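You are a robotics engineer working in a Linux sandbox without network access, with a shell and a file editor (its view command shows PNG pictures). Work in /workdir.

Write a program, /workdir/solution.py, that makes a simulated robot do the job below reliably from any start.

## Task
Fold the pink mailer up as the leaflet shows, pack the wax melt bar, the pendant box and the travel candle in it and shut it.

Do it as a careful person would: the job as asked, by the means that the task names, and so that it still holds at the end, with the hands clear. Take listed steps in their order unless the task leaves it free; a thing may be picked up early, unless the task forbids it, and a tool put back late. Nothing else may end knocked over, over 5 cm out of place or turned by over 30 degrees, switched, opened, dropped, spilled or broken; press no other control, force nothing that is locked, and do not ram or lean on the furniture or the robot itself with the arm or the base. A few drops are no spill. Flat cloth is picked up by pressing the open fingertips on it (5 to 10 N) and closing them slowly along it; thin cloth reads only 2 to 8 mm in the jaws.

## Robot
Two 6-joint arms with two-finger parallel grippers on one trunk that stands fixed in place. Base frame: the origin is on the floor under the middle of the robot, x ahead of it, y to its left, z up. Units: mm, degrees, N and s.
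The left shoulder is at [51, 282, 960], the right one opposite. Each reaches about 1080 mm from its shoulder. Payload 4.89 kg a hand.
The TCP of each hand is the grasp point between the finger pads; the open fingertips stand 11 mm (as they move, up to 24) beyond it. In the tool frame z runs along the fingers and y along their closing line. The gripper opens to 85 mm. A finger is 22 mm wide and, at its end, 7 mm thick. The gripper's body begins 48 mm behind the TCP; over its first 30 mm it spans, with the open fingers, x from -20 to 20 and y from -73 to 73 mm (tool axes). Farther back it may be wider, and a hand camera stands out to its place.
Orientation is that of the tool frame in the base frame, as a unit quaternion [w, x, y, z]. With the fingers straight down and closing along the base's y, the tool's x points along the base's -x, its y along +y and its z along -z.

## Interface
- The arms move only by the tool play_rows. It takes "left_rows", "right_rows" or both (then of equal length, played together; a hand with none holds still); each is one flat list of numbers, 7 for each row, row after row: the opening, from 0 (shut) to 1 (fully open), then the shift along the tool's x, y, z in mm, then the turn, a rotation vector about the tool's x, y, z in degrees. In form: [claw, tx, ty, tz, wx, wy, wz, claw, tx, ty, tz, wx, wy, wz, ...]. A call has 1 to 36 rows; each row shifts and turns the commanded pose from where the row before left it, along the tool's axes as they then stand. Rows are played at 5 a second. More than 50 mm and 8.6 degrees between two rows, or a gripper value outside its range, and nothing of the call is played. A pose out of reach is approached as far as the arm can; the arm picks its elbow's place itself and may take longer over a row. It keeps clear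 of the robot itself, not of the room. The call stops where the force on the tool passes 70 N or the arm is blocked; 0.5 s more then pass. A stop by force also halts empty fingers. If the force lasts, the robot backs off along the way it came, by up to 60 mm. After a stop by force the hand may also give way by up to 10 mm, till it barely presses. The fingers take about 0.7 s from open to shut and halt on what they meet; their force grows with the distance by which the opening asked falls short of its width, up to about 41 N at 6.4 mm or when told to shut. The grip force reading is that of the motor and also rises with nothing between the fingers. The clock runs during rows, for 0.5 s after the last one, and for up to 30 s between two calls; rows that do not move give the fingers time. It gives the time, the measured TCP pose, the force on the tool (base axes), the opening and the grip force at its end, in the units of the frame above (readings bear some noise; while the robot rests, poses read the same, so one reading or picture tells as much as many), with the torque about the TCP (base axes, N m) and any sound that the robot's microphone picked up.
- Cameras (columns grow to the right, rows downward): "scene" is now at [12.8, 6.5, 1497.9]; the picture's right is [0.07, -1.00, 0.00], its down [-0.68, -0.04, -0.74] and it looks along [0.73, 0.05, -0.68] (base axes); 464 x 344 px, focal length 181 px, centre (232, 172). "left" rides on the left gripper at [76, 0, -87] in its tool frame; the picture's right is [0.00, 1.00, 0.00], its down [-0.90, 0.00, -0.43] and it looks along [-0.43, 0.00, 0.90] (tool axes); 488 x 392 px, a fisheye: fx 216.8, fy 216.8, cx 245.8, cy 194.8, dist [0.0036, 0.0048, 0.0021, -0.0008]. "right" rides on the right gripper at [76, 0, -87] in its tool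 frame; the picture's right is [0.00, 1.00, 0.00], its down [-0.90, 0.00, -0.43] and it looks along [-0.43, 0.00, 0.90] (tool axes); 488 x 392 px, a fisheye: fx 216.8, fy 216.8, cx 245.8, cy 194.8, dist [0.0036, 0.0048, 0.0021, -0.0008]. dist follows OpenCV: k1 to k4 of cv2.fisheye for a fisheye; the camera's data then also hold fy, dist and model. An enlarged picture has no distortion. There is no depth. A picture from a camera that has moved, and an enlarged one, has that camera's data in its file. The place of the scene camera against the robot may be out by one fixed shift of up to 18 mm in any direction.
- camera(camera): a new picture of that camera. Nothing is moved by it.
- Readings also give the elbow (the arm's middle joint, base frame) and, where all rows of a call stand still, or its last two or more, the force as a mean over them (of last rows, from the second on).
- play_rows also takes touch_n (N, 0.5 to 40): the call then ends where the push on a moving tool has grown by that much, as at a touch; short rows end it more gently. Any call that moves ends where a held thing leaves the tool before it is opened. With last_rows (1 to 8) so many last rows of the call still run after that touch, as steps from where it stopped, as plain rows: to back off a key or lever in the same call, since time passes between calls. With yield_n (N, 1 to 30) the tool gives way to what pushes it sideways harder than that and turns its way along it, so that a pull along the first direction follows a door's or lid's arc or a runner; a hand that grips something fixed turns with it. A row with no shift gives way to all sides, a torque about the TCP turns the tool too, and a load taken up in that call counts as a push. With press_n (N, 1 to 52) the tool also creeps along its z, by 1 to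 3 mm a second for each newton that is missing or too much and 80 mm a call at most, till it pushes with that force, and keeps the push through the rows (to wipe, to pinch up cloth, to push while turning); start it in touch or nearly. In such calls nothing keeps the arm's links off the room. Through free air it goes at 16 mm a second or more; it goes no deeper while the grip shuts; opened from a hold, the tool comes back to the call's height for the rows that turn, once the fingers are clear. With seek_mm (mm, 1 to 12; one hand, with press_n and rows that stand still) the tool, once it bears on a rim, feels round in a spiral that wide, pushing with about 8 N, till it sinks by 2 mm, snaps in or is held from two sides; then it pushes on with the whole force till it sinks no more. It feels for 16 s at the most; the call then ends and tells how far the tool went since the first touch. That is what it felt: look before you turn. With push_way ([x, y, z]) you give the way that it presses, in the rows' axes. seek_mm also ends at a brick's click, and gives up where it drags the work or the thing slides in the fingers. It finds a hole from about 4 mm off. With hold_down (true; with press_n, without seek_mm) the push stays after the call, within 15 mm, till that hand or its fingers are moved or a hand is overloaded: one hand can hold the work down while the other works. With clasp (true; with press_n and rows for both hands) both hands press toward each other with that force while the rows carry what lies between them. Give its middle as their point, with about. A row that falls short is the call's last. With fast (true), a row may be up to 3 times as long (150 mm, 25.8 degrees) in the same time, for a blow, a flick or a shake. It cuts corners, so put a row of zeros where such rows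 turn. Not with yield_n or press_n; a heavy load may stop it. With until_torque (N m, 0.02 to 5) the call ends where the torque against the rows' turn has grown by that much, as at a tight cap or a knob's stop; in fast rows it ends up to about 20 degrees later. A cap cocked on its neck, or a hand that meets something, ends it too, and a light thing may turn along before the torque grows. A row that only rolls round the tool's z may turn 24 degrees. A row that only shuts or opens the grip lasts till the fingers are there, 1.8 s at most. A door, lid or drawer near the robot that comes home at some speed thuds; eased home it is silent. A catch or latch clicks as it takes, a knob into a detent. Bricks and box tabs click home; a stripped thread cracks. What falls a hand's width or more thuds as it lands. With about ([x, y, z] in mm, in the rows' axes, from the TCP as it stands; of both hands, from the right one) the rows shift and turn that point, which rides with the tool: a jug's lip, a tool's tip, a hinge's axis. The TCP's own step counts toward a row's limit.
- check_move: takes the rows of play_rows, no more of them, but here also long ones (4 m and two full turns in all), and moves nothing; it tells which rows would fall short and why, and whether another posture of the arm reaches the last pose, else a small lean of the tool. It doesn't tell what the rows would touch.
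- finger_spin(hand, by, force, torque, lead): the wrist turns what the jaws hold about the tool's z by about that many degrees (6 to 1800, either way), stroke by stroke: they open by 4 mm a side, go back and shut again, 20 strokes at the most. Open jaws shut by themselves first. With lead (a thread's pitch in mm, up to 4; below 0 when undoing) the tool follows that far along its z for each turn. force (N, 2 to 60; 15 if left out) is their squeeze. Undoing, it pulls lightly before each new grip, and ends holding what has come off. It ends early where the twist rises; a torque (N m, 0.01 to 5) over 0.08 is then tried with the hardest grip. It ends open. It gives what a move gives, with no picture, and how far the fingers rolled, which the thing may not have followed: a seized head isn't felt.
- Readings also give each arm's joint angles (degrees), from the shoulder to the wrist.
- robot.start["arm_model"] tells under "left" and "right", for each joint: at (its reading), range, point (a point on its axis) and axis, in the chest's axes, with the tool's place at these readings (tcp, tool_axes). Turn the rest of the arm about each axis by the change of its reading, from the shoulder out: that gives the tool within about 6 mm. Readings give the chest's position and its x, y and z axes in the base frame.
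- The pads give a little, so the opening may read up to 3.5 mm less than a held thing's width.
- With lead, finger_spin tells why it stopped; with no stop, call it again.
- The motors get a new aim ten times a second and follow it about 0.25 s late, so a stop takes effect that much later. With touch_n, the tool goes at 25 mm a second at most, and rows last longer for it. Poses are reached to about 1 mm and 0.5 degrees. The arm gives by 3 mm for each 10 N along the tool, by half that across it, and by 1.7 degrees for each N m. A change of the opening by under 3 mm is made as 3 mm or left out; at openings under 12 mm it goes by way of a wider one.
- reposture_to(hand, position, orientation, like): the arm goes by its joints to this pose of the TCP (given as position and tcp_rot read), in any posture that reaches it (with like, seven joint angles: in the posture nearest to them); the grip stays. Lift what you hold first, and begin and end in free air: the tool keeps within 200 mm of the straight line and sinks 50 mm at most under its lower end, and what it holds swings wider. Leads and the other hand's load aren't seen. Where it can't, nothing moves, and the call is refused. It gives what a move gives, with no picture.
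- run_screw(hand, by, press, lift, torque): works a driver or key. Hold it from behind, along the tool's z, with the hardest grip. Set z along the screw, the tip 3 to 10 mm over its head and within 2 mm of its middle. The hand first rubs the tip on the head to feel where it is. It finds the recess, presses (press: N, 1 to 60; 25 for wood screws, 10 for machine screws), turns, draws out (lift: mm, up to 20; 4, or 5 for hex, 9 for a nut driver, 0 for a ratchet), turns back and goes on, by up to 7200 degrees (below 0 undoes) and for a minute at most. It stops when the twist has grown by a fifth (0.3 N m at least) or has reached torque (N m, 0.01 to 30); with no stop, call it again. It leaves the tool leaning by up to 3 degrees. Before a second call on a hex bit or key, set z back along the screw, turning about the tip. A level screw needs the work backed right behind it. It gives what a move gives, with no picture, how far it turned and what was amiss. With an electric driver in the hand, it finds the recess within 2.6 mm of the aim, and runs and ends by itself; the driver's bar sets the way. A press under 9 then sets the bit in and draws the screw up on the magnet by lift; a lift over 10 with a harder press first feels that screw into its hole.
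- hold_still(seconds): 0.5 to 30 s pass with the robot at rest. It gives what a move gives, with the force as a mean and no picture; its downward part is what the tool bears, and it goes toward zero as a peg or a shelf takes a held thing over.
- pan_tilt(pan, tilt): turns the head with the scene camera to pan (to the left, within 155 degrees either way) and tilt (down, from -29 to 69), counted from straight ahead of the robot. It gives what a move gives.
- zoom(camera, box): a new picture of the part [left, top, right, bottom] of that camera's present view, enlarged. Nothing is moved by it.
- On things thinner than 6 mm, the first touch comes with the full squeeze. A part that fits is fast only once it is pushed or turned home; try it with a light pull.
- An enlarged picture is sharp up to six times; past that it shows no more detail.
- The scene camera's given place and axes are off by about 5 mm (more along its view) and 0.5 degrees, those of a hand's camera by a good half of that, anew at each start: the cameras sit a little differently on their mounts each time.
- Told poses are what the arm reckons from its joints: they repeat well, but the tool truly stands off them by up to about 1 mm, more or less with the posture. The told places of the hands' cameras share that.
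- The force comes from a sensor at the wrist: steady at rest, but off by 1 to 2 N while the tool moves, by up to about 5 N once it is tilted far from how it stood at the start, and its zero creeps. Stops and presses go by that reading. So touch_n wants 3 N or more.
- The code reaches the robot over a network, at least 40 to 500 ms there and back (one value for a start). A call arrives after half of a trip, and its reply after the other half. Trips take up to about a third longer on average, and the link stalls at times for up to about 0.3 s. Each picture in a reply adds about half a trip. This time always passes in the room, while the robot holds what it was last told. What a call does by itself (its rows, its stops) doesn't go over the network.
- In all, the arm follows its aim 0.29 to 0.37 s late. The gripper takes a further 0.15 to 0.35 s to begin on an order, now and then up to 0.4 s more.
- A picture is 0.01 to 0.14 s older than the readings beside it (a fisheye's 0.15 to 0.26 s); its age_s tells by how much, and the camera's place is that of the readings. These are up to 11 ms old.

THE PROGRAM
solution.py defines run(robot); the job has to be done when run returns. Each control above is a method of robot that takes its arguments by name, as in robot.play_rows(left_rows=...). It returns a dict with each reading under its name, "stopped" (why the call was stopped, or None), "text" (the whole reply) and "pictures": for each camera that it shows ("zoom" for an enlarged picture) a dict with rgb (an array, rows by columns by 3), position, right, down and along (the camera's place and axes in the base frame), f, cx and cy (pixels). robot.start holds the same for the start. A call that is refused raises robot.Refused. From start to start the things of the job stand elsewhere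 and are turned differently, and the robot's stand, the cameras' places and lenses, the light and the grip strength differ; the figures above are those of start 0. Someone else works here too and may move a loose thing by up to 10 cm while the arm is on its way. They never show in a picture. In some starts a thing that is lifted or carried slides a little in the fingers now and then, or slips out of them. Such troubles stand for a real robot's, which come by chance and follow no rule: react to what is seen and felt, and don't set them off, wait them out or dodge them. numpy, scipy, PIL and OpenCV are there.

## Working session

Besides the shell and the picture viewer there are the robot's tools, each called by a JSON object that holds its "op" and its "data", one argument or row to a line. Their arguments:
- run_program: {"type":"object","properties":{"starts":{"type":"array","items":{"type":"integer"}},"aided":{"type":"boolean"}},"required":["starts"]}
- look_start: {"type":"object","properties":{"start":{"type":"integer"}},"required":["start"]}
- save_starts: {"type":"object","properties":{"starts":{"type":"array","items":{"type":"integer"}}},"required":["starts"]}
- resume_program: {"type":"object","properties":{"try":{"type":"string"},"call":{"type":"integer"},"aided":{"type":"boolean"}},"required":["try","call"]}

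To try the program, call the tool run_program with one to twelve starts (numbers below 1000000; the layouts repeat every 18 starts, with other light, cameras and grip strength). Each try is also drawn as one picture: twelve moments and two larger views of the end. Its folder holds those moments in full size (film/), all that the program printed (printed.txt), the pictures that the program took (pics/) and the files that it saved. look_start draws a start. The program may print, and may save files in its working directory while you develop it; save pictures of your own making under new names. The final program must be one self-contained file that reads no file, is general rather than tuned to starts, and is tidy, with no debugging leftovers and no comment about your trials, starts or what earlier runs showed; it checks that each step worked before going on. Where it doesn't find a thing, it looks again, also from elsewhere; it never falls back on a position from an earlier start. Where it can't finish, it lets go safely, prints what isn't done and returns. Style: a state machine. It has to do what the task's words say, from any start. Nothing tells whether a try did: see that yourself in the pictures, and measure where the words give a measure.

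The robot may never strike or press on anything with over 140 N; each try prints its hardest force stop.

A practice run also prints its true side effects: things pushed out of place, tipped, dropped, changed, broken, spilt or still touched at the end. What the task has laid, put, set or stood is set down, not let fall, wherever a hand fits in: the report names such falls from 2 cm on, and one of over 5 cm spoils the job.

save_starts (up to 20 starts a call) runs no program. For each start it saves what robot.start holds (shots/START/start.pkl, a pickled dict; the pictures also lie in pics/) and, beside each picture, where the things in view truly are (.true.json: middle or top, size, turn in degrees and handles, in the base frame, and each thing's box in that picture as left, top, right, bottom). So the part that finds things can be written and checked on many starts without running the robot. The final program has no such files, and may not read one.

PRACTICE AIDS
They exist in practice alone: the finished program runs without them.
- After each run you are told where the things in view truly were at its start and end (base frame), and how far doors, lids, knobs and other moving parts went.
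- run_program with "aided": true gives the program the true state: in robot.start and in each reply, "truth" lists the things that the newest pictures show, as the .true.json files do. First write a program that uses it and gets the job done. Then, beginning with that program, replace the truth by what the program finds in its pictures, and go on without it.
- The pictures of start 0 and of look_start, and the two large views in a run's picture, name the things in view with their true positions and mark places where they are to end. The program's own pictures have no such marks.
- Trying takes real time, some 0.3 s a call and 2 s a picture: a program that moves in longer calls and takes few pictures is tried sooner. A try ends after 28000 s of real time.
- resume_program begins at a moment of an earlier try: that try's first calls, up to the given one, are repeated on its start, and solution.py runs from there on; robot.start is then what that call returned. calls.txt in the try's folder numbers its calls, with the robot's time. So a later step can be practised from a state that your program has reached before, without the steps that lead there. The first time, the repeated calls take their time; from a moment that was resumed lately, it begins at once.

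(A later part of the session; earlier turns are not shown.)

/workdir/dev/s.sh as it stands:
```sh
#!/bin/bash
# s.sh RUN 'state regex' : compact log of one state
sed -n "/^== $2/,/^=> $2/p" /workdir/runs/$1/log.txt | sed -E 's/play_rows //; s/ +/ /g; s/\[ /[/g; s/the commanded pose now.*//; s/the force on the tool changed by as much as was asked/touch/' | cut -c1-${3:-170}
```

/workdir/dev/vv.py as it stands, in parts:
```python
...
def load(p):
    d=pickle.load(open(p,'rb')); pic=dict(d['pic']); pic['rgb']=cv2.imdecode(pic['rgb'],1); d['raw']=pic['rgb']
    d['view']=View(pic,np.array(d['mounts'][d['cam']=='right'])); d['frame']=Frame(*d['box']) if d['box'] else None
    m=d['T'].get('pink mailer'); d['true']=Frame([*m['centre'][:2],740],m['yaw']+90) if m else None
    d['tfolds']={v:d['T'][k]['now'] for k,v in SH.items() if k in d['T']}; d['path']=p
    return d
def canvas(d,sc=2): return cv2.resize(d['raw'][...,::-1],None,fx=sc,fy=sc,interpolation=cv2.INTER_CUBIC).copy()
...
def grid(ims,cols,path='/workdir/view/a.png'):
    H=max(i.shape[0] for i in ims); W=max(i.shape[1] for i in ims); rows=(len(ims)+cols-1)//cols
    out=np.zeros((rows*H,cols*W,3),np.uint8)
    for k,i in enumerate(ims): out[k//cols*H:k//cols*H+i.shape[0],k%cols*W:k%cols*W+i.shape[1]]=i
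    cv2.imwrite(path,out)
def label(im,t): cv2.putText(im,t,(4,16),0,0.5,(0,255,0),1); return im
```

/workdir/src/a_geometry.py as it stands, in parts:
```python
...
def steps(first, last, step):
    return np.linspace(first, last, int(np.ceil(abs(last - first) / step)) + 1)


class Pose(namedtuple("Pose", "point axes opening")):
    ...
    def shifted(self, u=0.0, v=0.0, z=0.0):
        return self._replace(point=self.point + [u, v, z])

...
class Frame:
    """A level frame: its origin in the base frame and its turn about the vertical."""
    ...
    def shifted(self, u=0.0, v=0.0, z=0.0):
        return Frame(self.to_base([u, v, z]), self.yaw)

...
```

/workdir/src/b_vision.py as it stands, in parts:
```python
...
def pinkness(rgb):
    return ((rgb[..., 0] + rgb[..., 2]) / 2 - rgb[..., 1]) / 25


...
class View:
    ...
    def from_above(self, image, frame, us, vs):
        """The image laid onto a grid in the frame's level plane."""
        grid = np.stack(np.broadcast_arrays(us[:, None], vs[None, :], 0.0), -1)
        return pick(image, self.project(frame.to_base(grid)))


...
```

```bash
cd /workdir; for r in 040_start16 040_start17 040_start11; do echo "#### $r"; grep -E "^=>|fold " runs/$r/log.txt | cut -c1-230; done | head -150
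```

```text
#### 040_start16
=> find the blank: True 1s real 7  box [768. 235.] -16 z741 t0 err [-1.8 -1.   4.9] -0.3
=> find the table's edge: True 6s real 13  box [768. 235.] -16 z741 t0 err [ 0.2 -0.6  4.5] -0.3
=> draw the blank near: True 24s real 41  box [672. 258.] -3 z742 t0 err [ 0.5 -1.3  3.3] 0.1
=> calibrate the cameras: True 51s real 77  box [672. 258.] -3 z742 t0 err [ 0.6 -0.5  0.1] -0.1
=> draw the blank to the table's edge: True 66s real 99  box [668. 256.] -1 z742 t0 err [ 1.1 -1.1  0.2] -0.6
== fold the back wall (after call 36)
   fold back 94 score 0.11
=> fold the back wall: True 135s real 245 LBE=-41 RBE=-41? B=94 lid=-13 box [666. 257.] -2 z741 t0 err [ 0.4 -0.5  0.2] -0.2
== fold the front wall (after call 56)
=> fold the front wall: True 162s real 312 LBE=-41? RBE=-41 F=90 B=88 lid=-12 box [622. 259.] -2 z742 t0 err [ 0.5 -0.5  0.2] -0.3
== fold the left back ear (after call 65)
   fold ('back ear', 1) 98 score 0.25
=> fold the left back ear: True 197s real 404 LBE=94? RBE=-41 F=89 B=86 lid=-12 box [622. 259.] -2 z742 t1 err [ 0.1 -0.4  0.2] -0.4
== fold the left front ear (after call 74)
   fold ('front ear', 1) 92 score 0.30
=> fold the left front ear: True 229s real 484 LFE=91 LBE=94? RBE=-41 F=89 B=86 lid=-12 box [622. 259.] -2 z742 t1 err [-0.1 -0.6  0.2] -0.4
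=> pass the front wall to the left hand: True 246s real 524 LFE=91 LBE=94 RBE=-41? F=89 B=86 lid=-12 box [622. 258.] -3 z742 t1 err [-0.2  0.4  0.2] 0.6
== fold the right back ear (after call 89)
   fold ('back ear', -1) 98 score 0.23
=> fold the right back ear: True 278s real 616 LFE=91 LBE=94 RBE=94? F=89 B=86 lid=-12 box [622. 259.] -3 z742 t1 err [ 0.2 -0.8  0.2] 0.2
== fold the right front ear (after call 98)
   fold ('front ear', -1) 94 score 0.20
=> fold the right front ear: True 310s real 700 LFE=91 RFE=91 LBE=94 RBE=94? F=89 B=86 lid=-12 box [622. 259.] -3 z742 t1 err [ 0.  -1.4  0.2] 0.2
=> roll the right side wall over: True 346s real 800 LFE=91 RFE=91 LBE=94 RBE=93 F=89 B=86 RO=90 RT=99 RI=32 lid=-12? box [622. 259.] -3 z742 t1 err [ 0.  -1.4  0.2] 0.2
=> lock the right side wall: True 364s real 850 LFE=91 RFE=90 LBE=94 RBE=90? F=89 B=88 RO=90? RT=86? RI=93? lid=-12 box [621. 259.] -3 z742 t1 err [ 1.  -0.7  0.2] 0.4
=> pass the front wall to the right hand: True 380s real 881 LFE=91 RFE=90 LBE=94? RBE=90 F=89 B=88 RO=90 RT=86 RI=93 lid=-12 box [623. 258.] -3 z742 t1 err [-1.1  0.2  0.2] 0.4
=> roll the left side wall over: True 413s real 946 LFE=91 RFE=90 LBE=94 RBE=90 F=89 B=89? LO=90 RO=90 LT=99 RT=86 LI=32 RI=93 lid=-12? box [623. 258.] -3 z742 t0 err [-1.1  0.2  0.2] 0.4
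=> lock the left side wall: True 432s real 982 LFE=90? RFE=90 LBE=90? RBE=90 F=90 B=89 LO=90? RO=90 LT=89? RT=86 LI=90? RI=93 lid=-12 box [623. 259.] -3 z742 t0 err [ 0.2 -0.4  0.2] 0.0
=> set the box on the table: True 454s real 1019 LFE=90 RFE=90? LBE=90 RBE=90? F=90 B=89 LO=90 RO=90? LT=89 RT=86? LI=90 RI=93? lid=-12 box [695. 169.] 0 z742 t0 err [-0.2 -0.7  0.2] -0.5
=> take the wax melt bar: True 471s real 1043 melt[  84. -422.   45.]9t0 box[  75. -338.   12.]2t0 candle[  65. -254.   12.]12t0 box [695. 169.] 0 z742 t0 err [-0.2 -0.7  0.2] -0.5
=> lay the wax melt bar in: True 494s real 1076 melt[  1. -17.  11.]0t0 box[  75. -338.   12.]2t0 candle[  65. -254.   12.]12t0 box [695. 169.] 0 z742 t0 err [ 0.8 -0.2  0.2] -0.5
=> push the wax melt bar aside: True 513s real 1106 melt[  1. -50.  11.]0t0 box[  75. -338.   12.]2t0 candle[  65. -254.   12.]12t0 box [695. 169.] 0 z741 t0 err [ 0.6 -0.4  0.2] -0.5
=> take the pendant box: True 532s real 1141 melt[  1. -50.  11.]0t0 box[  75. -337.   45.]2t0 candle[  65. -254.   12.]12t0 box [695. 169.] 0 z741 t0 err [ 0.6 -0.4  0.2] -0.5
=> lay the pendant box in: True 556s real 1193 melt[  1. -50.  11.]0t0 box[ 3. 15. 11.]-1t0 candle[  65. -254.   12.]12t0 box [695. 169.] 0 z741 t0 err [ 1.  -0.6  0.2] -0.6
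=> push the pendant box aside: True 574s real 1238 melt[  1. -50.  11.]0t0 box[ 3. 49. 11.]-1t0 candle[  65. -254.   12.]12t0 box [695. 169.] 0 z741 t0 err [ 1.  -0.5  0.2] -0.5
=> take the travel candle: True 593s real 1267 melt[  1. -50.  11.]0t0 box[ 3. 49. 11.]-1t0 candle[  65. -253.   46.]13t0 box [695. 169.] 0 z741 t0 err [ 1.  -0.5  0.2] -0.5
=> lay the travel candle in: True 614s real 1297 melt[  1. -50.  11.]0t0 box[ 3. 49. 11.]-1t0 candle[ 6.  0. 11.]-4t0 box [695. 169.] 0 z741 t0 err [ 1.3 -0.6  0.2] -0.5
== fold the right wing (after call 246)
   fold ('wing', -1) 96 score 0.47
=> fold the right wing: True 647s real 1349 LFE=90 RFE=90? LBE=90 RBE=90? F=90 B=89 LO=90 RO=90? LT=89 RT=86? LI=90 RI=93? lid=-15 RW=94 box [696. 169.] 0 z741 t0 err [ 0.5 -0.6  0.2] -0.5
=> pass the rim to the right hand: True 663s real 1370 LFE=90? RFE=90 LBE=90? RBE=90 F=90 B=89 LO=90? RO=90 LT=89? RT=86 LI=90? RI=93 lid=-15 RW=94 box [696. 169.] 0 z741 t0 err [ 0.5 -0.6  0.2] -0.5
== fold the left wing (after call 261)
   fold ('wing', 1) 94 score 0.40
=> fold the left wing: True 693s real 1422 LFE=90? RFE=90 LBE=90? RBE=90 F=90 B=89 LO=90? RO=90 LT=89? RT=86 LI=90? RI=93 lid=-15 LW=95 RW=94 box [696. 169.] 0 z741 t0 err [ 1.1 -0.7  0.2] -0.4
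== fold the tuck flap (after call 270)
=> fold the tuck flap: True 723s real 1474 LFE=90? RFE=90 LBE=90? RBE=90 F=90 B=90 LO=90? RO=90 LT=89? RT=86 LI=90? RI=93 lid=-14 LW=95 RW=94 T=66 box [698. 169.] -1 z741 t0 err [-0.8 -0.7  0.2] 0.6
=> shut the lid: True 757s real 1527 LFE=90? RFE=90 LBE=90? RBE=90 F=89 B=91 LO=90? RO=90 LT=89 RT=86 LI=90? RI=93 lid=91 LW=95? RW=94 T=88 box [698. 169.] -1 z741 t0 err [ 0.4 -1.3  0.2] -0.2
=> clear the hands: True 772s real 1541 LFE=90 RFE=90? LBE=90 RBE=90? F=89 B=91 LO=90 RO=90? LT=89 RT=86 LI=90 RI=93? lid=91 LW=95 RW=94? T=88 box [698. 169.] -1 z741 t0 err [ 0.1 -1.7  0.2] -0.4
#### 040_start17
=> find the blank: True 1s real 5  box [733. 248.] 3 z741 t0 err [ 1.2  3.  10.4] 0.4
=> find the table's edge: True 6s real 11  box [733. 248.] 3 z741 t0 err [2.3 1.8 8.8] 0.5
=> draw the blank near: True 22s real 35  box [672. 265.] -2 z742 t0 err [2.2 2.  6.7] 0.1
=> calibrate the cameras: True 50s real 71  box [672. 265.] -2 z742 t0 err [0.2 0.6 0.5] -0.8
=> draw the blank to the table's edge: True 65s real 94  box [670. 268.] -1 z741 t0 err [ 1.7 -0.2  0.4] -1.0
== fold the back wall (after call 36)
   fold back 94 score 0.07
=> fold the back wall: True 141s real 234 LBE=-41 RBE=-41? B=94 lid=-13 box [661. 268.] 2 z741 t0 err [-0.6  0.9  0.4] -1.6
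== fold the front wall (after call 56)
=> fold the front wall: True 167s real 286 LBE=-41? RBE=-41 F=89 B=89 lid=-13 box [615. 267.] 1 z744 t1 err [0.9 2.7 0.4] -1.0
== fold the left back ear (after call 65)
   fold ('back ear', 1) 98 score 0.22
=> fold the left back ear: True 204s real 378 LBE=93? RBE=-41 F=89 B=87 LO=-2? lid=-13 box [615. 267.] 0 z744 t1 err [-0.1  2.2  0.4] -0.5
== fold the left front ear (after call 74)
   fold ('front ear', 1) 92 score 0.31
=> fold the left front ear: True 235s real 460 LFE=91 LBE=93? RBE=-41 F=89 B=87 LO=-2? lid=-13 box [615. 267.] 1 z744 t1 err [0.2 1.6 0.4] -1.4
=> pass the front wall to the left hand: True 252s real 496 LFE=90 LBE=93 RBE=-41? F=89 B=87 LO=-2 lid=-13 box [615. 266.] 0 z744 t1 err [0.2 2.6 0.4] -0.4
== fold the right back ear (after call 89)
   fold ('back ear', -1) 102 score 0.26
=> fold the right back ear: True 284s real 584 LFE=90 LBE=93 RBE=96? F=88 B=84 lid=-13 box [615. 266.] 0 z744 t2 err [-0.8 -2.   0.4] -1.0
== fold the right front ear (after call 98)
   fold ('front ear', -1) 96 score 0.21
=> fold the right front ear: True 315s real 672 LFE=90 RFE=92 LBE=93 RBE=96? F=88 B=84 lid=-13 box [614. 266.] 0 z744 t2 err [ 0.1 -2.8  0.4] -1.1
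=> roll the right side wall over: True 350s real 761 LFE=90 RFE=92 LBE=93 RBE=95 F=88 B=85 RO=90 RT=93 RI=40 lid=-13? box [615. 266.] 0 z743 t1 err [-0.9 -2.8  0.4] -1.1
=> lock the right side wall: True 367s real 801 LFE=90 RFE=90 LBE=93 RBE=90? F=89 B=88 RO=90? RT=87? RI=93? lid=-13 box [614. 266.] 0 z743 t1 err [ 0.1 -1.5  0.4] -0.9
=> pass the front wall to the right hand: True 383s real 834 LFE=90 RFE=90 LBE=93? RBE=90 F=89 B=88 RO=90 RT=87 RI=93 lid=-13 box [614. 265.] -1 z743 t1 err [ 0.2 -0.5  0.4] 0.1
=> roll the left side wall over: True 416s real 900 LFE=90 RFE=90 LBE=92 RBE=90 F=89 B=89? LO=90 RO=90 LT=100 RT=87 LI=31 RI=93 lid=-13? box [614. 265.] -1 z743 t1 err [ 0.2 -0.5  0.4] 0.1
=> lock the left side wall: True 434s real 933 LFE=90? RFE=90 LBE=90? RBE=90 F=90 B=89 LO=90? RO=90 LT=88? RT=87 LI=92? RI=93 lid=-13 box [614. 265.] -1 z743 t1 err [0.2 0.7 0.4] -1.1
=> set the box on the table: True 456s real 967 LFE=90 RFE=90? LBE=90 RBE=90? F=90 B=89 LO=90 RO=90? LT=88 RT=87? LI=92 RI=93? lid=-13 box [696. 168.] -1 z742 t0 err [0.7 0.6 0.4] -0.5
=> take the wax melt bar: True 474s real 991 melt[  41. -263.   46.]78t1 box[ 123. -285.   12.]72t0 candle[ 205. -305.   12.]82t0 box [697. 168.] -1 z742 t0 err [-0.3  0.6  0.4] -0.5
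=> lay the wax melt bar in: True 497s real 1026 melt[  3. -16.  11.]0t0 box[ 123. -286.   12.]72t0 candle[ 205. -306.   12.]82t0 box [697. 169.] -1 z742 t0 err [ 0.6 -0.3  0.4] -0.5
=> push the wax melt bar aside: True 515s real 1054 melt[  5. -47.  11.]1t0 box[ 123. -286.   12.]72t0 candle[ 205. -306.   12.]82t0 box [697. 169.] -1 z741 t0 err [-0.  -0.8  0.4] -0.6
=> take the pendant box: True 535s real 1083 melt[  5. -46.  11.]1t0 box[ 123. -285.   47.]71t0 candle[ 205. -305.   12.]82t0 box [697. 168.] -1 z741 t0 err [-0.   0.2  0.4] -0.6
=> lay the pendant box in: True 558s real 1126 melt[  5. -46.  11.]1t0 box[ 4. 17. 11.]-1t0 candle[ 205. -305.   12.]82t0 box [697. 168.] -1 z741 t0 err [0.1 0.3 0.4] -0.6
=> push the pendant box aside: True 576s real 1165 melt[  5. -46.  11.]1t0 box[ 5. 51. 11.]-2t0 candle[ 205. -305.   12.]82t0 box [697. 168.] -1 z741 t0 err [ 0.6 -0.1  0.4] -0.5
=> take the travel candle: True 594s real 1204 melt[  5. -46.  11.]1t0 box[ 5. 51. 11.]-2t0 candle[ 206. -305.   46.]82t0 box [697. 168.] -1 z741 t0 err [ 0.6 -0.1  0.4] -0.5
=> lay the travel candle in: True 614s real 1245 melt[  5. -46.  11.]1t0 box[ 5. 51. 11.]-2t0 candle[ 3.  0. 19.]70t19 box [697. 168.] -1 z741 t0 err [ 0.7 -0.   0.4] -0.6
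== fold the right wing (after call 246)
   fold ('wing', -1) 94 score 0.47
=> fold the right wing: True 647s real 1298 LFE=90 RFE=90? LBE=90 RBE=90? F=90 B=89 LO=90 RO=90? LT=88 RT=87? LI=92 RI=93? lid=-15 RW=94 box [697. 168.] -1 z741 t0 err [ 0.8 -0.1  0.4] -0.6
=> pass the rim to the right hand: True 663s real 1324 LFE=90? RFE=90 LBE=90? RBE=90 F=90 B=89 LO=90? RO=90 LT=88? RT=87 LI=92? RI=93 lid=-15 RW=94 box [697. 168.] -1 z741 t0 err [ 0.8 -0.1  0.4] -0.6
== fold the left wing (after call 261)
   fold ('wing', 1) 94 score 0.41
=> fold the left wing: True 693s real 1379 LFE=90? RFE=90 LBE=90? RBE=90 F=90 B=89 LO=90? RO=90 LT=88? RT=87 LI=92? RI=93 lid=-15 LW=94 RW=94 box [697. 169.] 0 z741 t0 err [1.  0.1 0.4] -1.4
== fold the tuck flap (after call 270)
=> fold the tuck flap: True 723s real 1433 LFE=90? RFE=90 LBE=90? RBE=90 F=90 B=89 LO=90? RO=90 LT=88? RT=87 LI=92? RI=93 lid=-15 LW=94 RW=94 T=66 box [699. 169.] -1 z741 t0 err [-1.   0.1  0.4] -0.4
=> shut the lid: True 754s real 1486 LFE=90? RFE=90 LBE=90? RBE=90 F=89 B=91 LO=90? RO=90 LT=88 RT=87 LI=92? RI=93 lid=91 LW=94? RW=94 T=88 box [699. 169.] -1 z741 t0 err [ 0.1 -0.8  0.4] -0.9
=> clear the hands: True 768s real 1499 LFE=90 RFE=90? LBE=90 RBE=90? F=89 B=91 LO=90 RO=90? LT=88 RT=87 LI=92 RI=93? lid=91 LW=94 RW=94? T=88 box [699. 169.] -1 z741 t0 err [-0.3 -1.2  0.4] -0.9
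#### 040_start11
=> find the blank: True 2s real 7  box [747.  59.] 5 z741 t0 err [-4.5  0.4  2.5] 0.3
=> find the table's edge: True 7s real 14  box [747.  59.] 5 z741 t0 err [-2.3  0.3  2.4] 0.3
=> draw the blank near: True 27s real 51  box [671. 137.] -3 z742 t0 err [-2.   0.1  1.4] -0.2
=> calibrate the cameras: True 60s real 90  box [671. 137.] -3 z742 t0 err [ 0.4 -0.2 -0.4] -0.2
=> draw the blank to the table's edge: True 77s real 117  box [667. 146.] -1 z742 t0 err [ 1.5  0.7 -0.4] -0.4
== fold the back wall (after call 36)
   fold back 94 score 0.06
=> fold the back wall: True 154s real 262 LBE=-40 RBE=-40? B=94 lid=-13 box [665. 147.] -1 z741 t0 err [-0.6  0.5 -0.4] -0.6
== fold the front wall (after call 56)
=> fold the front wall: True 182s real 320 LBE=-40? RBE=-40 F=89 B=91 lid=-13 box [620. 149.] -1 z743 t1 err [ 0.4  1.9 -0.4] -0.4
== fold the left back ear (after call 65)
   fold ('back ear', 1) 98 score 0.33
=> fold the left back ear: True 220s real 413 LBE=93? RBE=-40 F=89 B=87 lid=-13 box [621. 148.] -2 z743 t1 err [-1.   3.3 -0.4] -0.2
== fold the left front ear (after call 74)
   fold ('front ear', 1) 92 score 0.39
=> fold the left front ear: True 255s real 495 LFE=90 LBE=93? RBE=-40 F=89 B=87 lid=-13 box [621. 148.] -2 z743 t1 err [-1.   1.9 -0.4] -0.1
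=> pass the front wall to the left hand: True 275s real 540 LFE=90 LBE=93 RBE=-40? F=88 B=87 lid=-13 box [620. 148.] -2 z743 t1 err [-0.   2.  -0.4] -0.1
== fold the right back ear (after call 89)
   fold ('back ear', -1) 100 score 0.35
=> fold the right back ear: True 310s real 639 LFE=90 LBE=93 RBE=95? F=88 B=86 lid=-12 box [620. 148.] -2 z743 t1 err [ 0.7 -4.8 -0.4] -0.0
== fold the right front ear (after call 98)
   fold ('front ear', -1) 92 score 0.18
=> fold the right front ear: True 344s real 732 LFE=90 RFE=90 LBE=93 RBE=95? F=88 B=86 lid=-12 box [620. 148.] -2 z743 t1 err [ 0.3 -3.2 -0.4] -0.0
=> roll the right side wall over: True 382s real 826 LFE=90 RFE=90 LBE=93 RBE=94 F=89 B=87 RO=90 RT=99 RI=35 lid=-12? box [620. 148.] -2 z742 t1 err [ 0.3 -3.2 -0.4] -0.0
=> lock the right side wall: True 403s real 873 LFE=90 RFE=90 LBE=93 RBE=90? F=89 B=88 RO=90? RT=85? RI=95? lid=-12 box [620. 148.] -2 z743 t1 err [ 0.5  5.2 -0.4] -0.0
=> pass the front wall to the right hand: True 422s real 903 LFE=90 RFE=90 LBE=93 RBE=90 F=89 B=88 RO=90 RT=85 RI=95 lid=-12 box [620. 148.] -2 z742 t1 err [ 0.5  5.2 -0.4] -0.0
=> roll the left side wall over: True 457s real 966 LFE=90 RFE=90 LBE=92 RBE=90 F=89 B=89? LO=90 RO=90 LT=100 RT=85 LI=36 RI=94 lid=-12? box [620. 148.] -2 z742 t1 err [ 0.5  5.2 -0.4] -0.0
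=> lock the left side wall: True 479s real 1009 LFE=90 RFE=90 LBE=90? RBE=90 F=90 B=89 LO=90? RO=90 LT=81? RT=85 LI=98? RI=94 lid=-12 box [620. 148.] -2 z743 t1 err [-0.1  1.  -0.4] -0.2
=> set the box on the table: True 504s real 1045 LFE=90 RFE=90? LBE=90 RBE=90? F=90 B=89 LO=90 RO=90? LT=81 RT=85? LI=98 RI=94? lid=-12 box [697. 167.] -1 z742 t0 err [ 0.2  2.3 -0.4] -0.2
=> take the wax melt bar: True 525s real 1073 melt[  55. -577.   46.]10t0 box[  44. -491.   12.]4t0 candle[  32. -408.   12.]14t0 box [698. 168.] -1 z742 t0 err [-0.8  1.3 -0.4] -0.2
=> lay the wax melt bar in: True 553s real 1113 melt[  2. -15.  11.]0t0 box[  44. -491.   12.]4t0 candle[  32. -408.   12.]14t0 box [698. 168.] -1 z742 t0 err [ 0.8 -2.9 -0.4] -0.2
=> push the wax melt bar aside: True 574s real 1150 melt[  2. -52.  11.]0t0 box[  44. -491.   12.]4t0 candle[  32. -408.   12.]14t0 box [698. 168.] -1 z741 t0 err [ 1.5 -3.7 -0.4] -0.4
=> take the pendant box: True 598s real 1193 melt[  2. -52.  11.]0t0 box[  44. -492.   46.]4t0 candle[  32. -408.   12.]14t0 box [698. 168.] -1 z741 t0 err [ 1.5 -3.7 -0.4] -0.4
=> lay the pendant box in: True 625s real 1249 melt[  2. -52.  11.]0t0 box[ 6. 12. 11.]0t0 candle[  32. -408.   12.]14t0 box [698. 168.] -1 z741 t0 err [ 1.7 -3.6 -0.4] -0.4
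=> push the pendant box aside: True 646s real 1282 melt[  3. -50.  11.]0t0 box[ 6. 48. 11.]0t0 candle[  32. -408.   12.]14t0 box [698. 168.] -1 z741 t0 err [ 1.3 -3.4 -0.4] -0.2
=> take the travel candle: True 669s real 1311 melt[  3. -50.  11.]0t0 box[ 6. 48. 11.]0t0 candle[  33. -408.   47.]14t0 box [698. 168.] -1 z741 t0 err [ 1.3 -3.4 -0.4] -0.2
=> lay the travel candle in: True 693s real 1347 melt[  3. -49.  11.]0t0 box[ 7. 49. 11.]0t0 candle[ 4. -2. 11.]9t0 box [698. 167.] -1 z741 t0 err [ 1.4 -2.3 -0.4] -0.4
== fold the right wing (after call 246)
   fold ('wing', -1) 94 score 0.44
=> fold the right wing: True 728s real 1400 LFE=90 RFE=90? LBE=90 RBE=90? F=90 B=89 LO=90 RO=90? LT=81 RT=85? LI=98 RI=94? lid=-15 RW=94 box [698. 168.] -1 z741 t0 err [ 1.6 -3.3 -0.4] -0.2
=> pass the rim to the right hand: True 747s real 1427 LFE=90? RFE=90 LBE=90? RBE=90 F=90 B=89 LO=90? RO=90 LT=81? RT=85 LI=98? RI=94 lid=-15 RW=94 box [698. 168.] -1 z741 t0 err [ 1.6 -3.3 -0.4] -0.2
== fold the left wing (after call 261)
   fold ('wing', 1) 96 score 0.45
=> fold the left wing: True 780s real 1490 LFE=90? RFE=90 LBE=90? RBE=90 F=90 B=89 LO=90? RO=90 LT=81? RT=85 LI=98? RI=94 lid=-14 LW=97 RW=94 box [699. 168.] -1 z741 t0 err [ 0.2  1.5 -0.4] -0.0
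== fold the tuck flap (after call 270)
=> fold the tuck flap: True 812s real 1553 LFE=90? RFE=90 LBE=90? RBE=90 F=90 B=89 LO=90? RO=90 LT=81? RT=85 LI=98? RI=94 lid=-14 LW=97 RW=94 T=66 box [700. 168.] -1 z741 t0 err [-0.8  1.4 -0.4] -0.0
=> shut the lid: True 847s real 1635 LFE=90? RFE=90 LBE=90? RBE=90 F=89 B=91 LO=90? RO=90 LT=81 RT=85 LI=98? RI=94 lid=91 LW=97? RW=94 T=88 box [700. 168.] -1 z741 t0 err [ 0.1  1.1 -0.4] -0.4
=> clear the hands: True 864s real 1656 LFE=90 RFE=90? LBE=90 RBE=90? F=89 B=91 LO=90 RO=90? LT=81 RT=85 LI=98 RI=94? lid=91 LW=96 RW=94? T=88 box [700. 170.] -1 z741 t0 err [ 0.2  0.7 -0.4] -0.2
```

```bash
cd /workdir; for r in 040_start10 040_start13; do echo "#### $r"; dev/s.sh $r 'draw the blank' 200 | head -70; done
```

```text
#### 040_start10
== draw the blank near (after call 4)
 5 11s l 7r tips[15. -0.4 200.2] F[0. -0.9 -0.5] gap 85.1 grip 0 | 
 6 11s camera | 
 search [770.6 227.5 740.8] -33 score 0.69
 align [770.5 225.6 740.1] -33.1 moved [-0.1 -1.9 -0.7] share 0.90
 7 14s l 5r tips[15.8 0.3 24.7] F[-0.1 -0.4 -0.3] gap 85.1 grip 0 | 
 8 18s l 23r tips[15.7 0.4 3.3] F[0.3 -0.3 0.6] gap 85.1 grip 0 touch_n=4 | stopped in row 13 (left hand): touch; 
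 9 19s l 3r tips[15.7 0.4 3. ] F[-3.3 0.5 10.5] gap 85.7 grip 0 press_n=10 | 
 10 24s l 18r tips[-85.3 -25.8 1.8] F[1.7 -2.4 8.9] gap 87.1 grip 3 press_n=10 | 
 11 25s l 1r tips[-87.6 -28.8 21.9] F[-0.1 -0.6 -0.4] gap 85.1 grip 0 | stopped in row 1 (left hand): the held thing left the tool; the commanded pose is now the measured one
 12 27s l 7r tips[14.6 -0.1 199.9] F[-0.2 -0.3 -0.1] gap 85.1 grip 0 | 
 13 27s camera | 
 search [675.2 253.8 740.1] -10 score 0.62
 align [678.2 252.1 739.9] -7.9 moved [3. -1.7 -0.2] share 0.93
=> draw the blank near: True 27s real 49 box [675. 251.] -8 z741 t0 err [3. 1.5 -0.1] 0.1
== draw the blank to the table's edge (after call 27)
 28 64s l 9r tips[15.6 0.3 199.6] F[-0.1 0.3 0.2] gap 85.1 grip 0 | 
 29 64s camera | 
 search [675.4 251.2 740.1] -8 score 0.75
 align [675.2 251.7 740.1] -7.9 moved [-0.1 0.5 0. ] share 0.91
 30 67s l 5r tips[14.6 0.3 24. ] F[0.8 -0.6 -0.2] gap 85.1 grip 0 | 
 31 70s l 23r tips[15.2 0.3 3.1] F[-0.3 -0.6 0.5] gap 85.1 grip 0 touch_n=4 | stopped in row 14 (left hand): touch; 
 32 72s l 3r tips[15.2 0.3 2.8] F[-4.1 0. 11.1] gap 85.7 grip 0 press_n=10 | 
 33 74s l 5r tips[6.3 -3.6 2.6] F[2.4 0.8 9.4] gap 86.0 grip 1 press_n=10 | 
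 34 75s l 1r tips[2.5 -4.2 23.6] F[0.6 -0.6 -0.9] gap 85.1 grip 0 | 
 35 78s l 7r tips[14.7 0.2 199.6] F[-0.5 -0.3 -0.5] gap 85.1 grip 0 | 
 36 78s camera | 
 search [671.3 247.8 739.9] -5 score 0.69
 align [668.8 250. 739.9] -5.2 moved [-2.5 2.2 0. ] share 0.93
 37 80s l 5r tips[15.1 -0.5 24.5] F[0. -0.2 -0.4] gap 85.1 grip 0 | 
 38 84s l 23r tips[15.1 -0.7 3.3] F[0.4 0. 0.7] gap 85.1 grip 0 touch_n=4 | stopped in row 13 (left hand): touch; 
 39 86s l 3r tips[15.1 -0.8 3. ] F[-2.8 0.4 11.6] gap 85.7 grip 0 press_n=10 | 
 40 88s l 4r tips[12.1 -2.4 2.7] F[0.6 0.7 10.4] gap 85.7 grip 1 press_n=10 | 
 41 89s l 1r tips[8.7 -1.8 23.4] F[0.2 -0.9 -0.2] gap 85.1 grip 0 | 
 42 91s l 7r tips[14.8 0.2 200.4] F[-0.3 -0.8 -0.5] gap 85.1 grip 0 | 
 43 91s camera | 
 search [665.3 247.8 739.9] -5 score 0.70
 align [667. 249.1 739.9] -4.5 moved [1.7 1.3 0. ] share 0.92
 44 94s l 5r tips[15.6 0. 24.9] F[-0.6 -0.2 -0.7] gap 85.1 grip 0 | 
 45 98s l 23r tips[15.3 -0.5 3.3] F[-0.2 0.2 0.7] gap 85.1 grip 0 touch_n=4 | stopped in row 13 (left hand): touch; 
 46 99s l 3r tips[15.4 -0.6 3. ] F[-3.2 0.4 11.6] gap 85.7 grip 0 press_n=10 | 
 47 101s l 4r tips[13.3 -0.8 2.9] F[1.2 0.9 6.1] gap 85.7 grip 0 press_n=10 | 
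 48 102s l 1r tips[10.6 -1.5 22.5] F[-0.3 -0.6 -0.7] gap 85.1 grip 0 | 
 49 105s l 7r tips[15.2 -1.3 200.5] F[-0.1 0.2 -0.5] gap 85.1 grip 0 | 
 50 105s camera | 
 search [665.3 247.8 739.9] -5 score 0.71
 align [666. 248.3 739.9] -4.1 moved [0.7 0.5 0. ] share 0.93
 51 108s l 5r tips[16.1 0.5 24.2] F[-0.1 -0.5 -0.1] gap 85.1 grip 0 | 
 52 111s l 23r tips[16.2 0.4 3.2] F[0.2 0.2 1.2] gap 85.1 grip 0 touch_n=4 | stopped in row 13 (left hand): touch; 
 53 113s l 3r tips[16.2 0.3 2.7] F[-2. -0.9 9.1] gap 85.7 grip 0 press_n=10 | 
 54 114s l 3r tips[15.3 1.4 3.2] F[-0.1 -0.3 7.9] gap 85.7 grip 0 press_n=10 | 
 55 116s l 1r tips[12.6 0.4 23.2] F[-0.1 -0.5 -0.8] gap 85.1 grip 0 | 
 56 118s l 7r tips[15.3 -0.5 200.1] F[-0.3 -0.5 -0.4] gap 85.1 grip 0 | 
 57 118s camera | 
 search [665.3 247.8 739.6] -5 score 0.74
 align [666. 248.2 739.6] -4.1 moved [0.7 0.4 0. ] share 0.92
 58 121s l 5r tips[15.8 -0. 25. ] F[-0.8 0.1 0.4] gap 85.1 grip 0 | 
 59 124s l 23r tips[15.2 0.2 3.4] F[0.2 -0.1 0.9] gap 85.1 grip 0 touch_n=4 | stopped in row 14 (left hand): touch; 
 60 126s l 3r tips[15.2 0.2 3.1] F[-3.2 0.3 11.3] gap 85.7 grip 0 press_n=10 | 
 61 128s l 3r tips[14.8 0.9 3.2] F[-0.7 -0.9 9.2] gap 85.7 grip 0 press_n=10 | 
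 62 129s l 1r tips[12. 0. 24.] F[-0.8 -0.5 -1. ] gap 85.1 grip 0 | 
 63 132s l 7r tips[15.2 0.5 199.6] F[-0.1 -0.3 -0.4] gap 85.1 grip 0 | 
 64 132s camera | 
 search [665.3 247.8 739.7] -5 score 0.67
 align [666.1 248.3 739.7] -4.0 moved [0.8 0.5 0. ] share 0.91
 65 134s l 5r tips[15.6 -0. 24.5] F[0.1 -0.7 -0.1] gap 85.1 grip 0 | 
 66 138s l 23r tips[15.7 0.2 3.4] F[0.2 -0.8 0.4] gap 85.1 grip 0 touch_n=4 | stopped in row 13 (left hand): touch; 
 67 139s l 3r tips[15.7 0.1 3.1] F[-3.5 0. 11.3] gap 85.7 grip 0 press_n=10 | 
 68 141s l 3r tips[15.3 0.3 3. ] F[-1.6 -0.2 9.8] gap 85.7 grip 0 press_n=10 | 
 69 142s l 1r tips[12.1 0.7 23.4] F[-0.6 0. -1. ] gap 85.1 grip 0 | 
#### 040_start13
== draw the blank near (after call 4)
 5 11s l 4r tips[15.1 0.6 200.5] F[0. 0.4 -0.4] gap 85.3 grip 0 | 
 6 11s camera | 
 search [733.4 308.2 746.3] 14 score 0.73
 align [733.4 308.4 745.4] 14.4 moved [-0. 0.2 -0.9] share 0.93
 7 14s l 5r tips[14.2 0.3 24.8] F[0. 0.1 0.4] gap 85.3 grip 0 | 
 8 18s l 23r tips[14.9 0.8 -2.1] F[0.4 0.3 0.7] gap 85.3 grip 0 touch_n=4 | stopped in row 16 (left hand): touch; 
 9 19s l 3r tips[14.9 0.7 -2.4] F[-3.1 0.5 10.6] gap 85.7 grip 1 press_n=10 | 
 10 22s l 10r tips[-57.5 -26.7 2.9] F[2.5 1.4 9. ] gap 86.0 grip 2 press_n=10 | 
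 11 23s l 1r tips[-61.5 -27.6 22.3] F[0.3 0.3 -0.8] gap 85.3 grip 0 | 
 12 26s l 7r tips[15. 0.5 199.6] F[-0.1 -0.1 -0.3] gap 85.3 grip 0 | 
 13 26s camera | 
 search [681.1 269.4 740. ] 4 score 0.71
 align [677.1 272.6 745.1] 4.8 moved [-4. 3.3 5.1] share 0.92
=> draw the blank near: True 26s real 38 box [675. 271.] 5 z742 t0 err [2.2 1.4 5.1] -0.2
== draw the blank to the table's edge (after call 27)
 28 62s l 9r tips[15.5 0. 199.9] F[-0.1 -0.2 -0.1] gap 85.3 grip 0 | 
 29 62s camera | 
 search [675.3 271.5 740. ] 4 score 0.81
 align [676.6 271.6 740. ] 4.0 moved [1.3 0.1 0. ] share 0.91
 30 65s l 5r tips[15.1 -0.1 24.2] F[0.1 0.2 0.3] gap 85.3 grip 0 | 
 31 68s l 23r tips[15. 0.1 3.3] F[-0.2 0.4 0.6] gap 85.3 grip 0 touch_n=4 | stopped in row 13 (left hand): touch; 
 32 70s l 3r tips[15. -0. 3.] F[-3.6 0.8 11.5] gap 85.7 grip 0 press_n=10 | 
 33 72s l 4r tips[5.1 -5.7 2.7] F[1.5 2.6 8.9] gap 86.0 grip 2 press_n=10 | 
 34 73s l 1r tips[2.3 -6.3 23.8] F[-0.2 0.1 -0.1] gap 85.3 grip 0 | 
 35 76s l 7r tips[15.1 -0.3 199.7] F[0. 0.2 -0.2] gap 85.3 grip 0 | 
 36 76s camera | 
 search [673.2 261.7 740. ] 4 score 0.73
 align [670.5 268.3 740. ] 1.8 moved [-2.6 6.6 0. ] share 0.92
 37 78s l 5r tips[14.9 -0.5 24. ] F[-0.1 0.3 -0.3] gap 85.3 grip 0 | 
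 38 82s l 23r tips[15.1 -0.2 3.3] F[0. 0. 0.7] gap 85.3 grip 0 touch_n=4 | stopped in row 13 (left hand): touch; 
 39 83s l 3r tips[15.1 -0.2 3.1] F[-3.5 0.6 11.2] gap 85.7 grip 0 press_n=10 | 
 40 85s l 3r tips[12.1 -1.7 2.7] F[0.9 2. 9.6] gap 85.7 grip 1 press_n=10 | 
 41 86s l 1r tips[8.7 -1.6 22.7] F[-0.2 0.1 0. ] gap 85.3 grip 0 | 
 42 89s l 7r tips[14.8 -0.7 201.1] F[-0.2 0.1 -0.4] gap 85.3 grip 0 | 
 43 89s camera | 
 search [673.2 261.7 740.1] 4 score 0.72
 align [669.7 267.8 740.1] 1.5 moved [-3.5 6.1 0. ] share 0.94
 44 92s l 5r tips[15.3 -0.2 25.7] F[-0.1 0.2 0.1] gap 85.3 grip 0 | 
 45 95s l 23r tips[15.5 -0.2 3.2] F[-0.1 0. 0.7] gap 85.3 grip 0 touch_n=4 | stopped in row 14 (left hand): touch; 
 46 97s l 3r tips[15.5 -0.2 3. ] F[-3.2 0.5 11.3] gap 85.7 grip 0 press_n=10 | 
 47 98s l 3r tips[12.3 -1.5 2.9] F[0.7 2. 9.6] gap 85.7 grip 1 press_n=10 | 
 48 100s l 1r tips[10.4 -0.2 23. ] F[-0.2 0.2 -0.5] gap 85.3 grip 0 | 
 49 102s l 7r tips[14.4 0.3 200.5] F[-0.3 0.1 -0.4] gap 85.3 grip 0 | 
 50 102s camera | 
 search [667.2 261.9 740.1] 4 score 0.69
 align [668.6 267.8 740.1] 1.2 moved [1.4 5.9 0. ] share 0.93
 51 105s l 5r tips[15.3 -0.3 25.7] F[0. 0.3 0.5] gap 85.3 grip 0 | 
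 52 108s l 23r tips[15.7 -0.4 3.1] F[0.1 0. 0.8] gap 85.3 grip 0 touch_n=4 | stopped in row 14 (left hand): touch; 
 53 110s l 3r tips[15.7 -0.5 2.9] F[-2.9 0.6 11.2] gap 85.7 grip 1 press_n=10 | 
 54 112s l 3r tips[14.6 -1.4 3. ] F[1.6 1.4 8.3] gap 85.7 grip 1 press_n=10 | 
 55 113s l 1r tips[11.3 -1.4 23.3] F[-0.2 0.3 -0.2] gap 85.3 grip 0 | 
 56 116s l 7r tips[15.1 -0.1 199.7] F[-0.2 0.1 -0.3] gap 85.3 grip 0 | 
 57 116s camera | 
 search [667.2 261.9 740. ] 4 score 0.69
 align [668.2 267.7 740. ] 1.2 moved [1. 5.9 0. ] share 0.93
 58 118s l 5r tips[15.6 0.3 24.8] F[-0.2 0.3 0. ] gap 85.3 grip 0 | 
 59 122s l 23r tips[15.3 0.7 3.4] F[0.1 0. 1. ] gap 85.3 grip 0 touch_n=4 | stopped in row 13 (left hand): touch; 
 60 124s l 3r tips[15.4 0.7 3.1] F[-2.3 0.5 9.7] gap 85.7 grip 1 press_n=10 | 
 61 125s l 3r tips[14.2 0. 3. ] F[-0.5 0.5 8.4] gap 85.7 grip 0 press_n=10 | 
 62 126s l 1r tips[12.2 -1.4 22.7] F[-0.4 0.6 -0.1] gap 85.3 grip 0 | 
 63 129s l 7r tips[14.8 0.2 200.4] F[-0.1 0. 0.2] gap 85.3 grip 0 | 
 64 129s camera | 
 search [667.2 261.9 740.1] 4 score 0.71
 align [668.1 267.6 740.1] 1.1 moved [1. 5.7 0. ] share 0.94
 65 132s l 5r tips[15.1 -0.4 25.8] F[-0.1 -0.2 0.4] gap 85.3 grip 0 | 
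 66 135s l 23r tips[15.5 -0.3 3.1] F[-0.3 0.5 1. ] gap 85.3 grip 0 touch_n=4 | stopped in row 14 (left hand): touch; 
 67 137s l 3r tips[15.5 -0.3 2.9] F[-3.6 0.8 11.1] gap 85.7 grip 0 press_n=10 | 
 68 139s l 3r tips[15. -0.5 3. ] F[0.4 -0.1 10. ] gap 85.7 grip 0 press_n=10 | 
 69 140s l 1r tips[12.5 -0.3 23.5] F[-0.1 0.4 -0.6] gap 85.3 grip 0 | 
```

```bash
cd /workdir; cat > /tmp/e1.py <<'E'
exec(open('/workdir/dev/vv.py').read())
ims=[]
for r in ['040_start5','040_start10','040_start13','040_start16','040_start17','040_start11']:
    p=sorted(glob.glob(f'/workdir/runs/{r}/v*.pkl'))[1]
    d=load(p); v=d['view']
    fr=Frame([*v.eye[:2],740],0)
    us,vs=np.arange(-300.0,100),np.arange(-400.0,401,1)
    plan=v.from_above(v.rgb,fr,us,vs)
    im=np.nan_to_num(plan)[::-1,::-1,::-1].clip(0,255).astype(np.uint8).copy()
    ims.append(label(im,f'{r} eye {v.eye}'))
grid(ims,2)
E
python3 /tmp/e1.py
```

```text
(no output)
```

View /workdir/view/a.png

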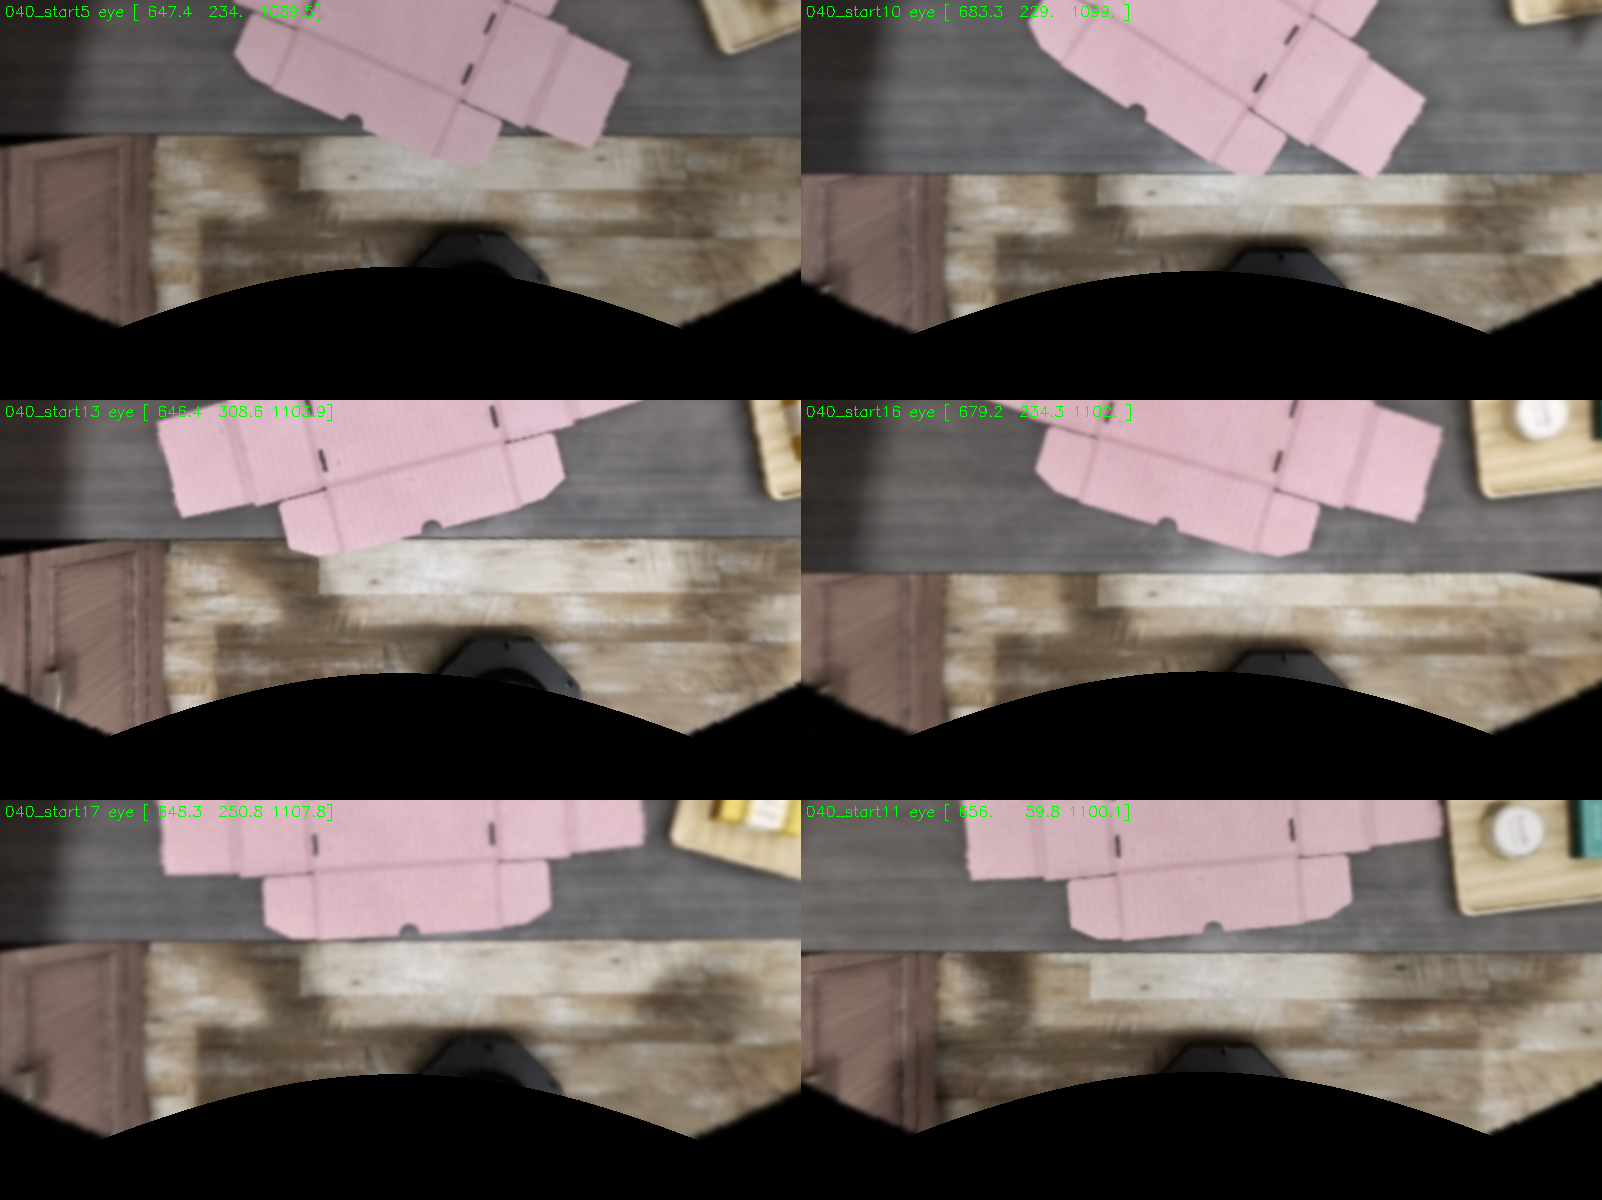

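```bash
cd /workdir; cat > /tmp/e2.py <<'E'
exec(open('/workdir/dev/vv.py').read())
def fe(view,height,dbg=False):
    us, vs = np.arange(-300.0, 10), np.arange(-300.0, 301, 3)
    best = (-1.0, None); prof=[]
    for yaw in steps(-15, 15, 0.25):
        frame = Frame([*view.eye[:2], height], yaw)
        plan = view.from_above(view.rgb, frame, us, vs)
        bare = np.maximum(pinkness(plan[4:]), pinkness(plan[:-4])) < 0.5
        step = np.where(bare[..., None], np.log((plan[4:] + 10) / (plan[:-4] + 10)).clip(-0.5, 0.5), 0)
        strength = np.linalg.norm(step.sum(1), axis=1) / np.maximum(bare.sum(1), len(vs) / 2)
        prof.append(strength)
        if strength.max() > best[0]:
            best = (strength.max(), frame.shifted(u=us[2 + strength.argmax()]))
    P=np.array(prof).max(0); x=view.eye[0]+us[2:-2]
    return best[1], best[0], P[np.abs(x-604)>25].max(), x[np.abs(x-604)>25][P[np.abs(x-604)>25].argmax()]
for r in ['040_start5','040_start10','040_start13','040_start16','040_start17','040_start11']:
    ps=sorted(glob.glob(f'/workdir/runs/{r}/v*.pkl'))
    d=load(ps[1]); v=d['view']
    e,s,o,ox=fe(v,d['frame'].origin[2]); 
    v.mount=np.array(load(ps[-1])['mounts'][0])
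    e2,s2,o2,_=fe(v,740)
    print(r,e.origin,e.yaw,round(s,2),'other',round(o,2),round(ox),'| cal',e2.origin,e2.yaw,round(s2,2), v.mount)
E
python3 /tmp/e2.py
```

```text
040_start5 [609.4 234.  733.9] 0.0 0.43 other 0.28 524 | cal [604.4 234.4 740. ] -0.5 0.43 [ 1.5 -1.8  8.8 -0.5  0.2 -0.4]
040_start10 [608.3 228.7 741.3] 0.25 0.51 other 0.3 548 | cal [604.3 228.7 740. ] 0.25 0.51 [ 0.   1.2  1.8 -0.3  0.   0. ]
040_start13 [605.4 308.4 746.7] 0.25 0.59 other 0.29 523 | cal [604.4 309.  740. ] -0.5 0.59 [-3.2 -0.1 -3.7 -0.4  0.8 -0.6]
040_start16 [605.2 234.  744.9] 0.25 0.53 other 0.26 545 | cal [606.2 234.3 740. ] 0.0 0.52 [-0.4  0.8 -5.2 -0.1  0.2 -0.2]
040_start17 [606.3 250.4 750.4] 0.5 0.45 other 0.29 524 | cal [605.3 251.2 740. ] -0.5 0.44 [-0.7  0.4 -6.3 -0.4  0.7 -0.9]
040_start11 [602.   59.8 742.5] 0.0 0.48 other 0.26 525 | cal [604.  60. 740.] -0.25 0.48 [-1.7 -2.  -1.2  0.   0.2 -0.1]
```

```bash
cd /workdir; cat > /tmp/e3.py <<'E'
exec(open('/workdir/dev/vv.py').read())
ims=[]
for r in ['040_start16','040_start17','040_start11']:
    ps=sorted(glob.glob(f'/workdir/runs/{r}/v*.pkl'))
    for p in [ps[-4],ps[-3],ps[-1]]:
        d=load(p); im=canvas(d,1); ims.append(label(im,f"{r[4:]} {p[-8:-4]} {d['state']}"))
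grid(ims,3)
E
python3 /tmp/e3.py
```

```text
(no output)
```

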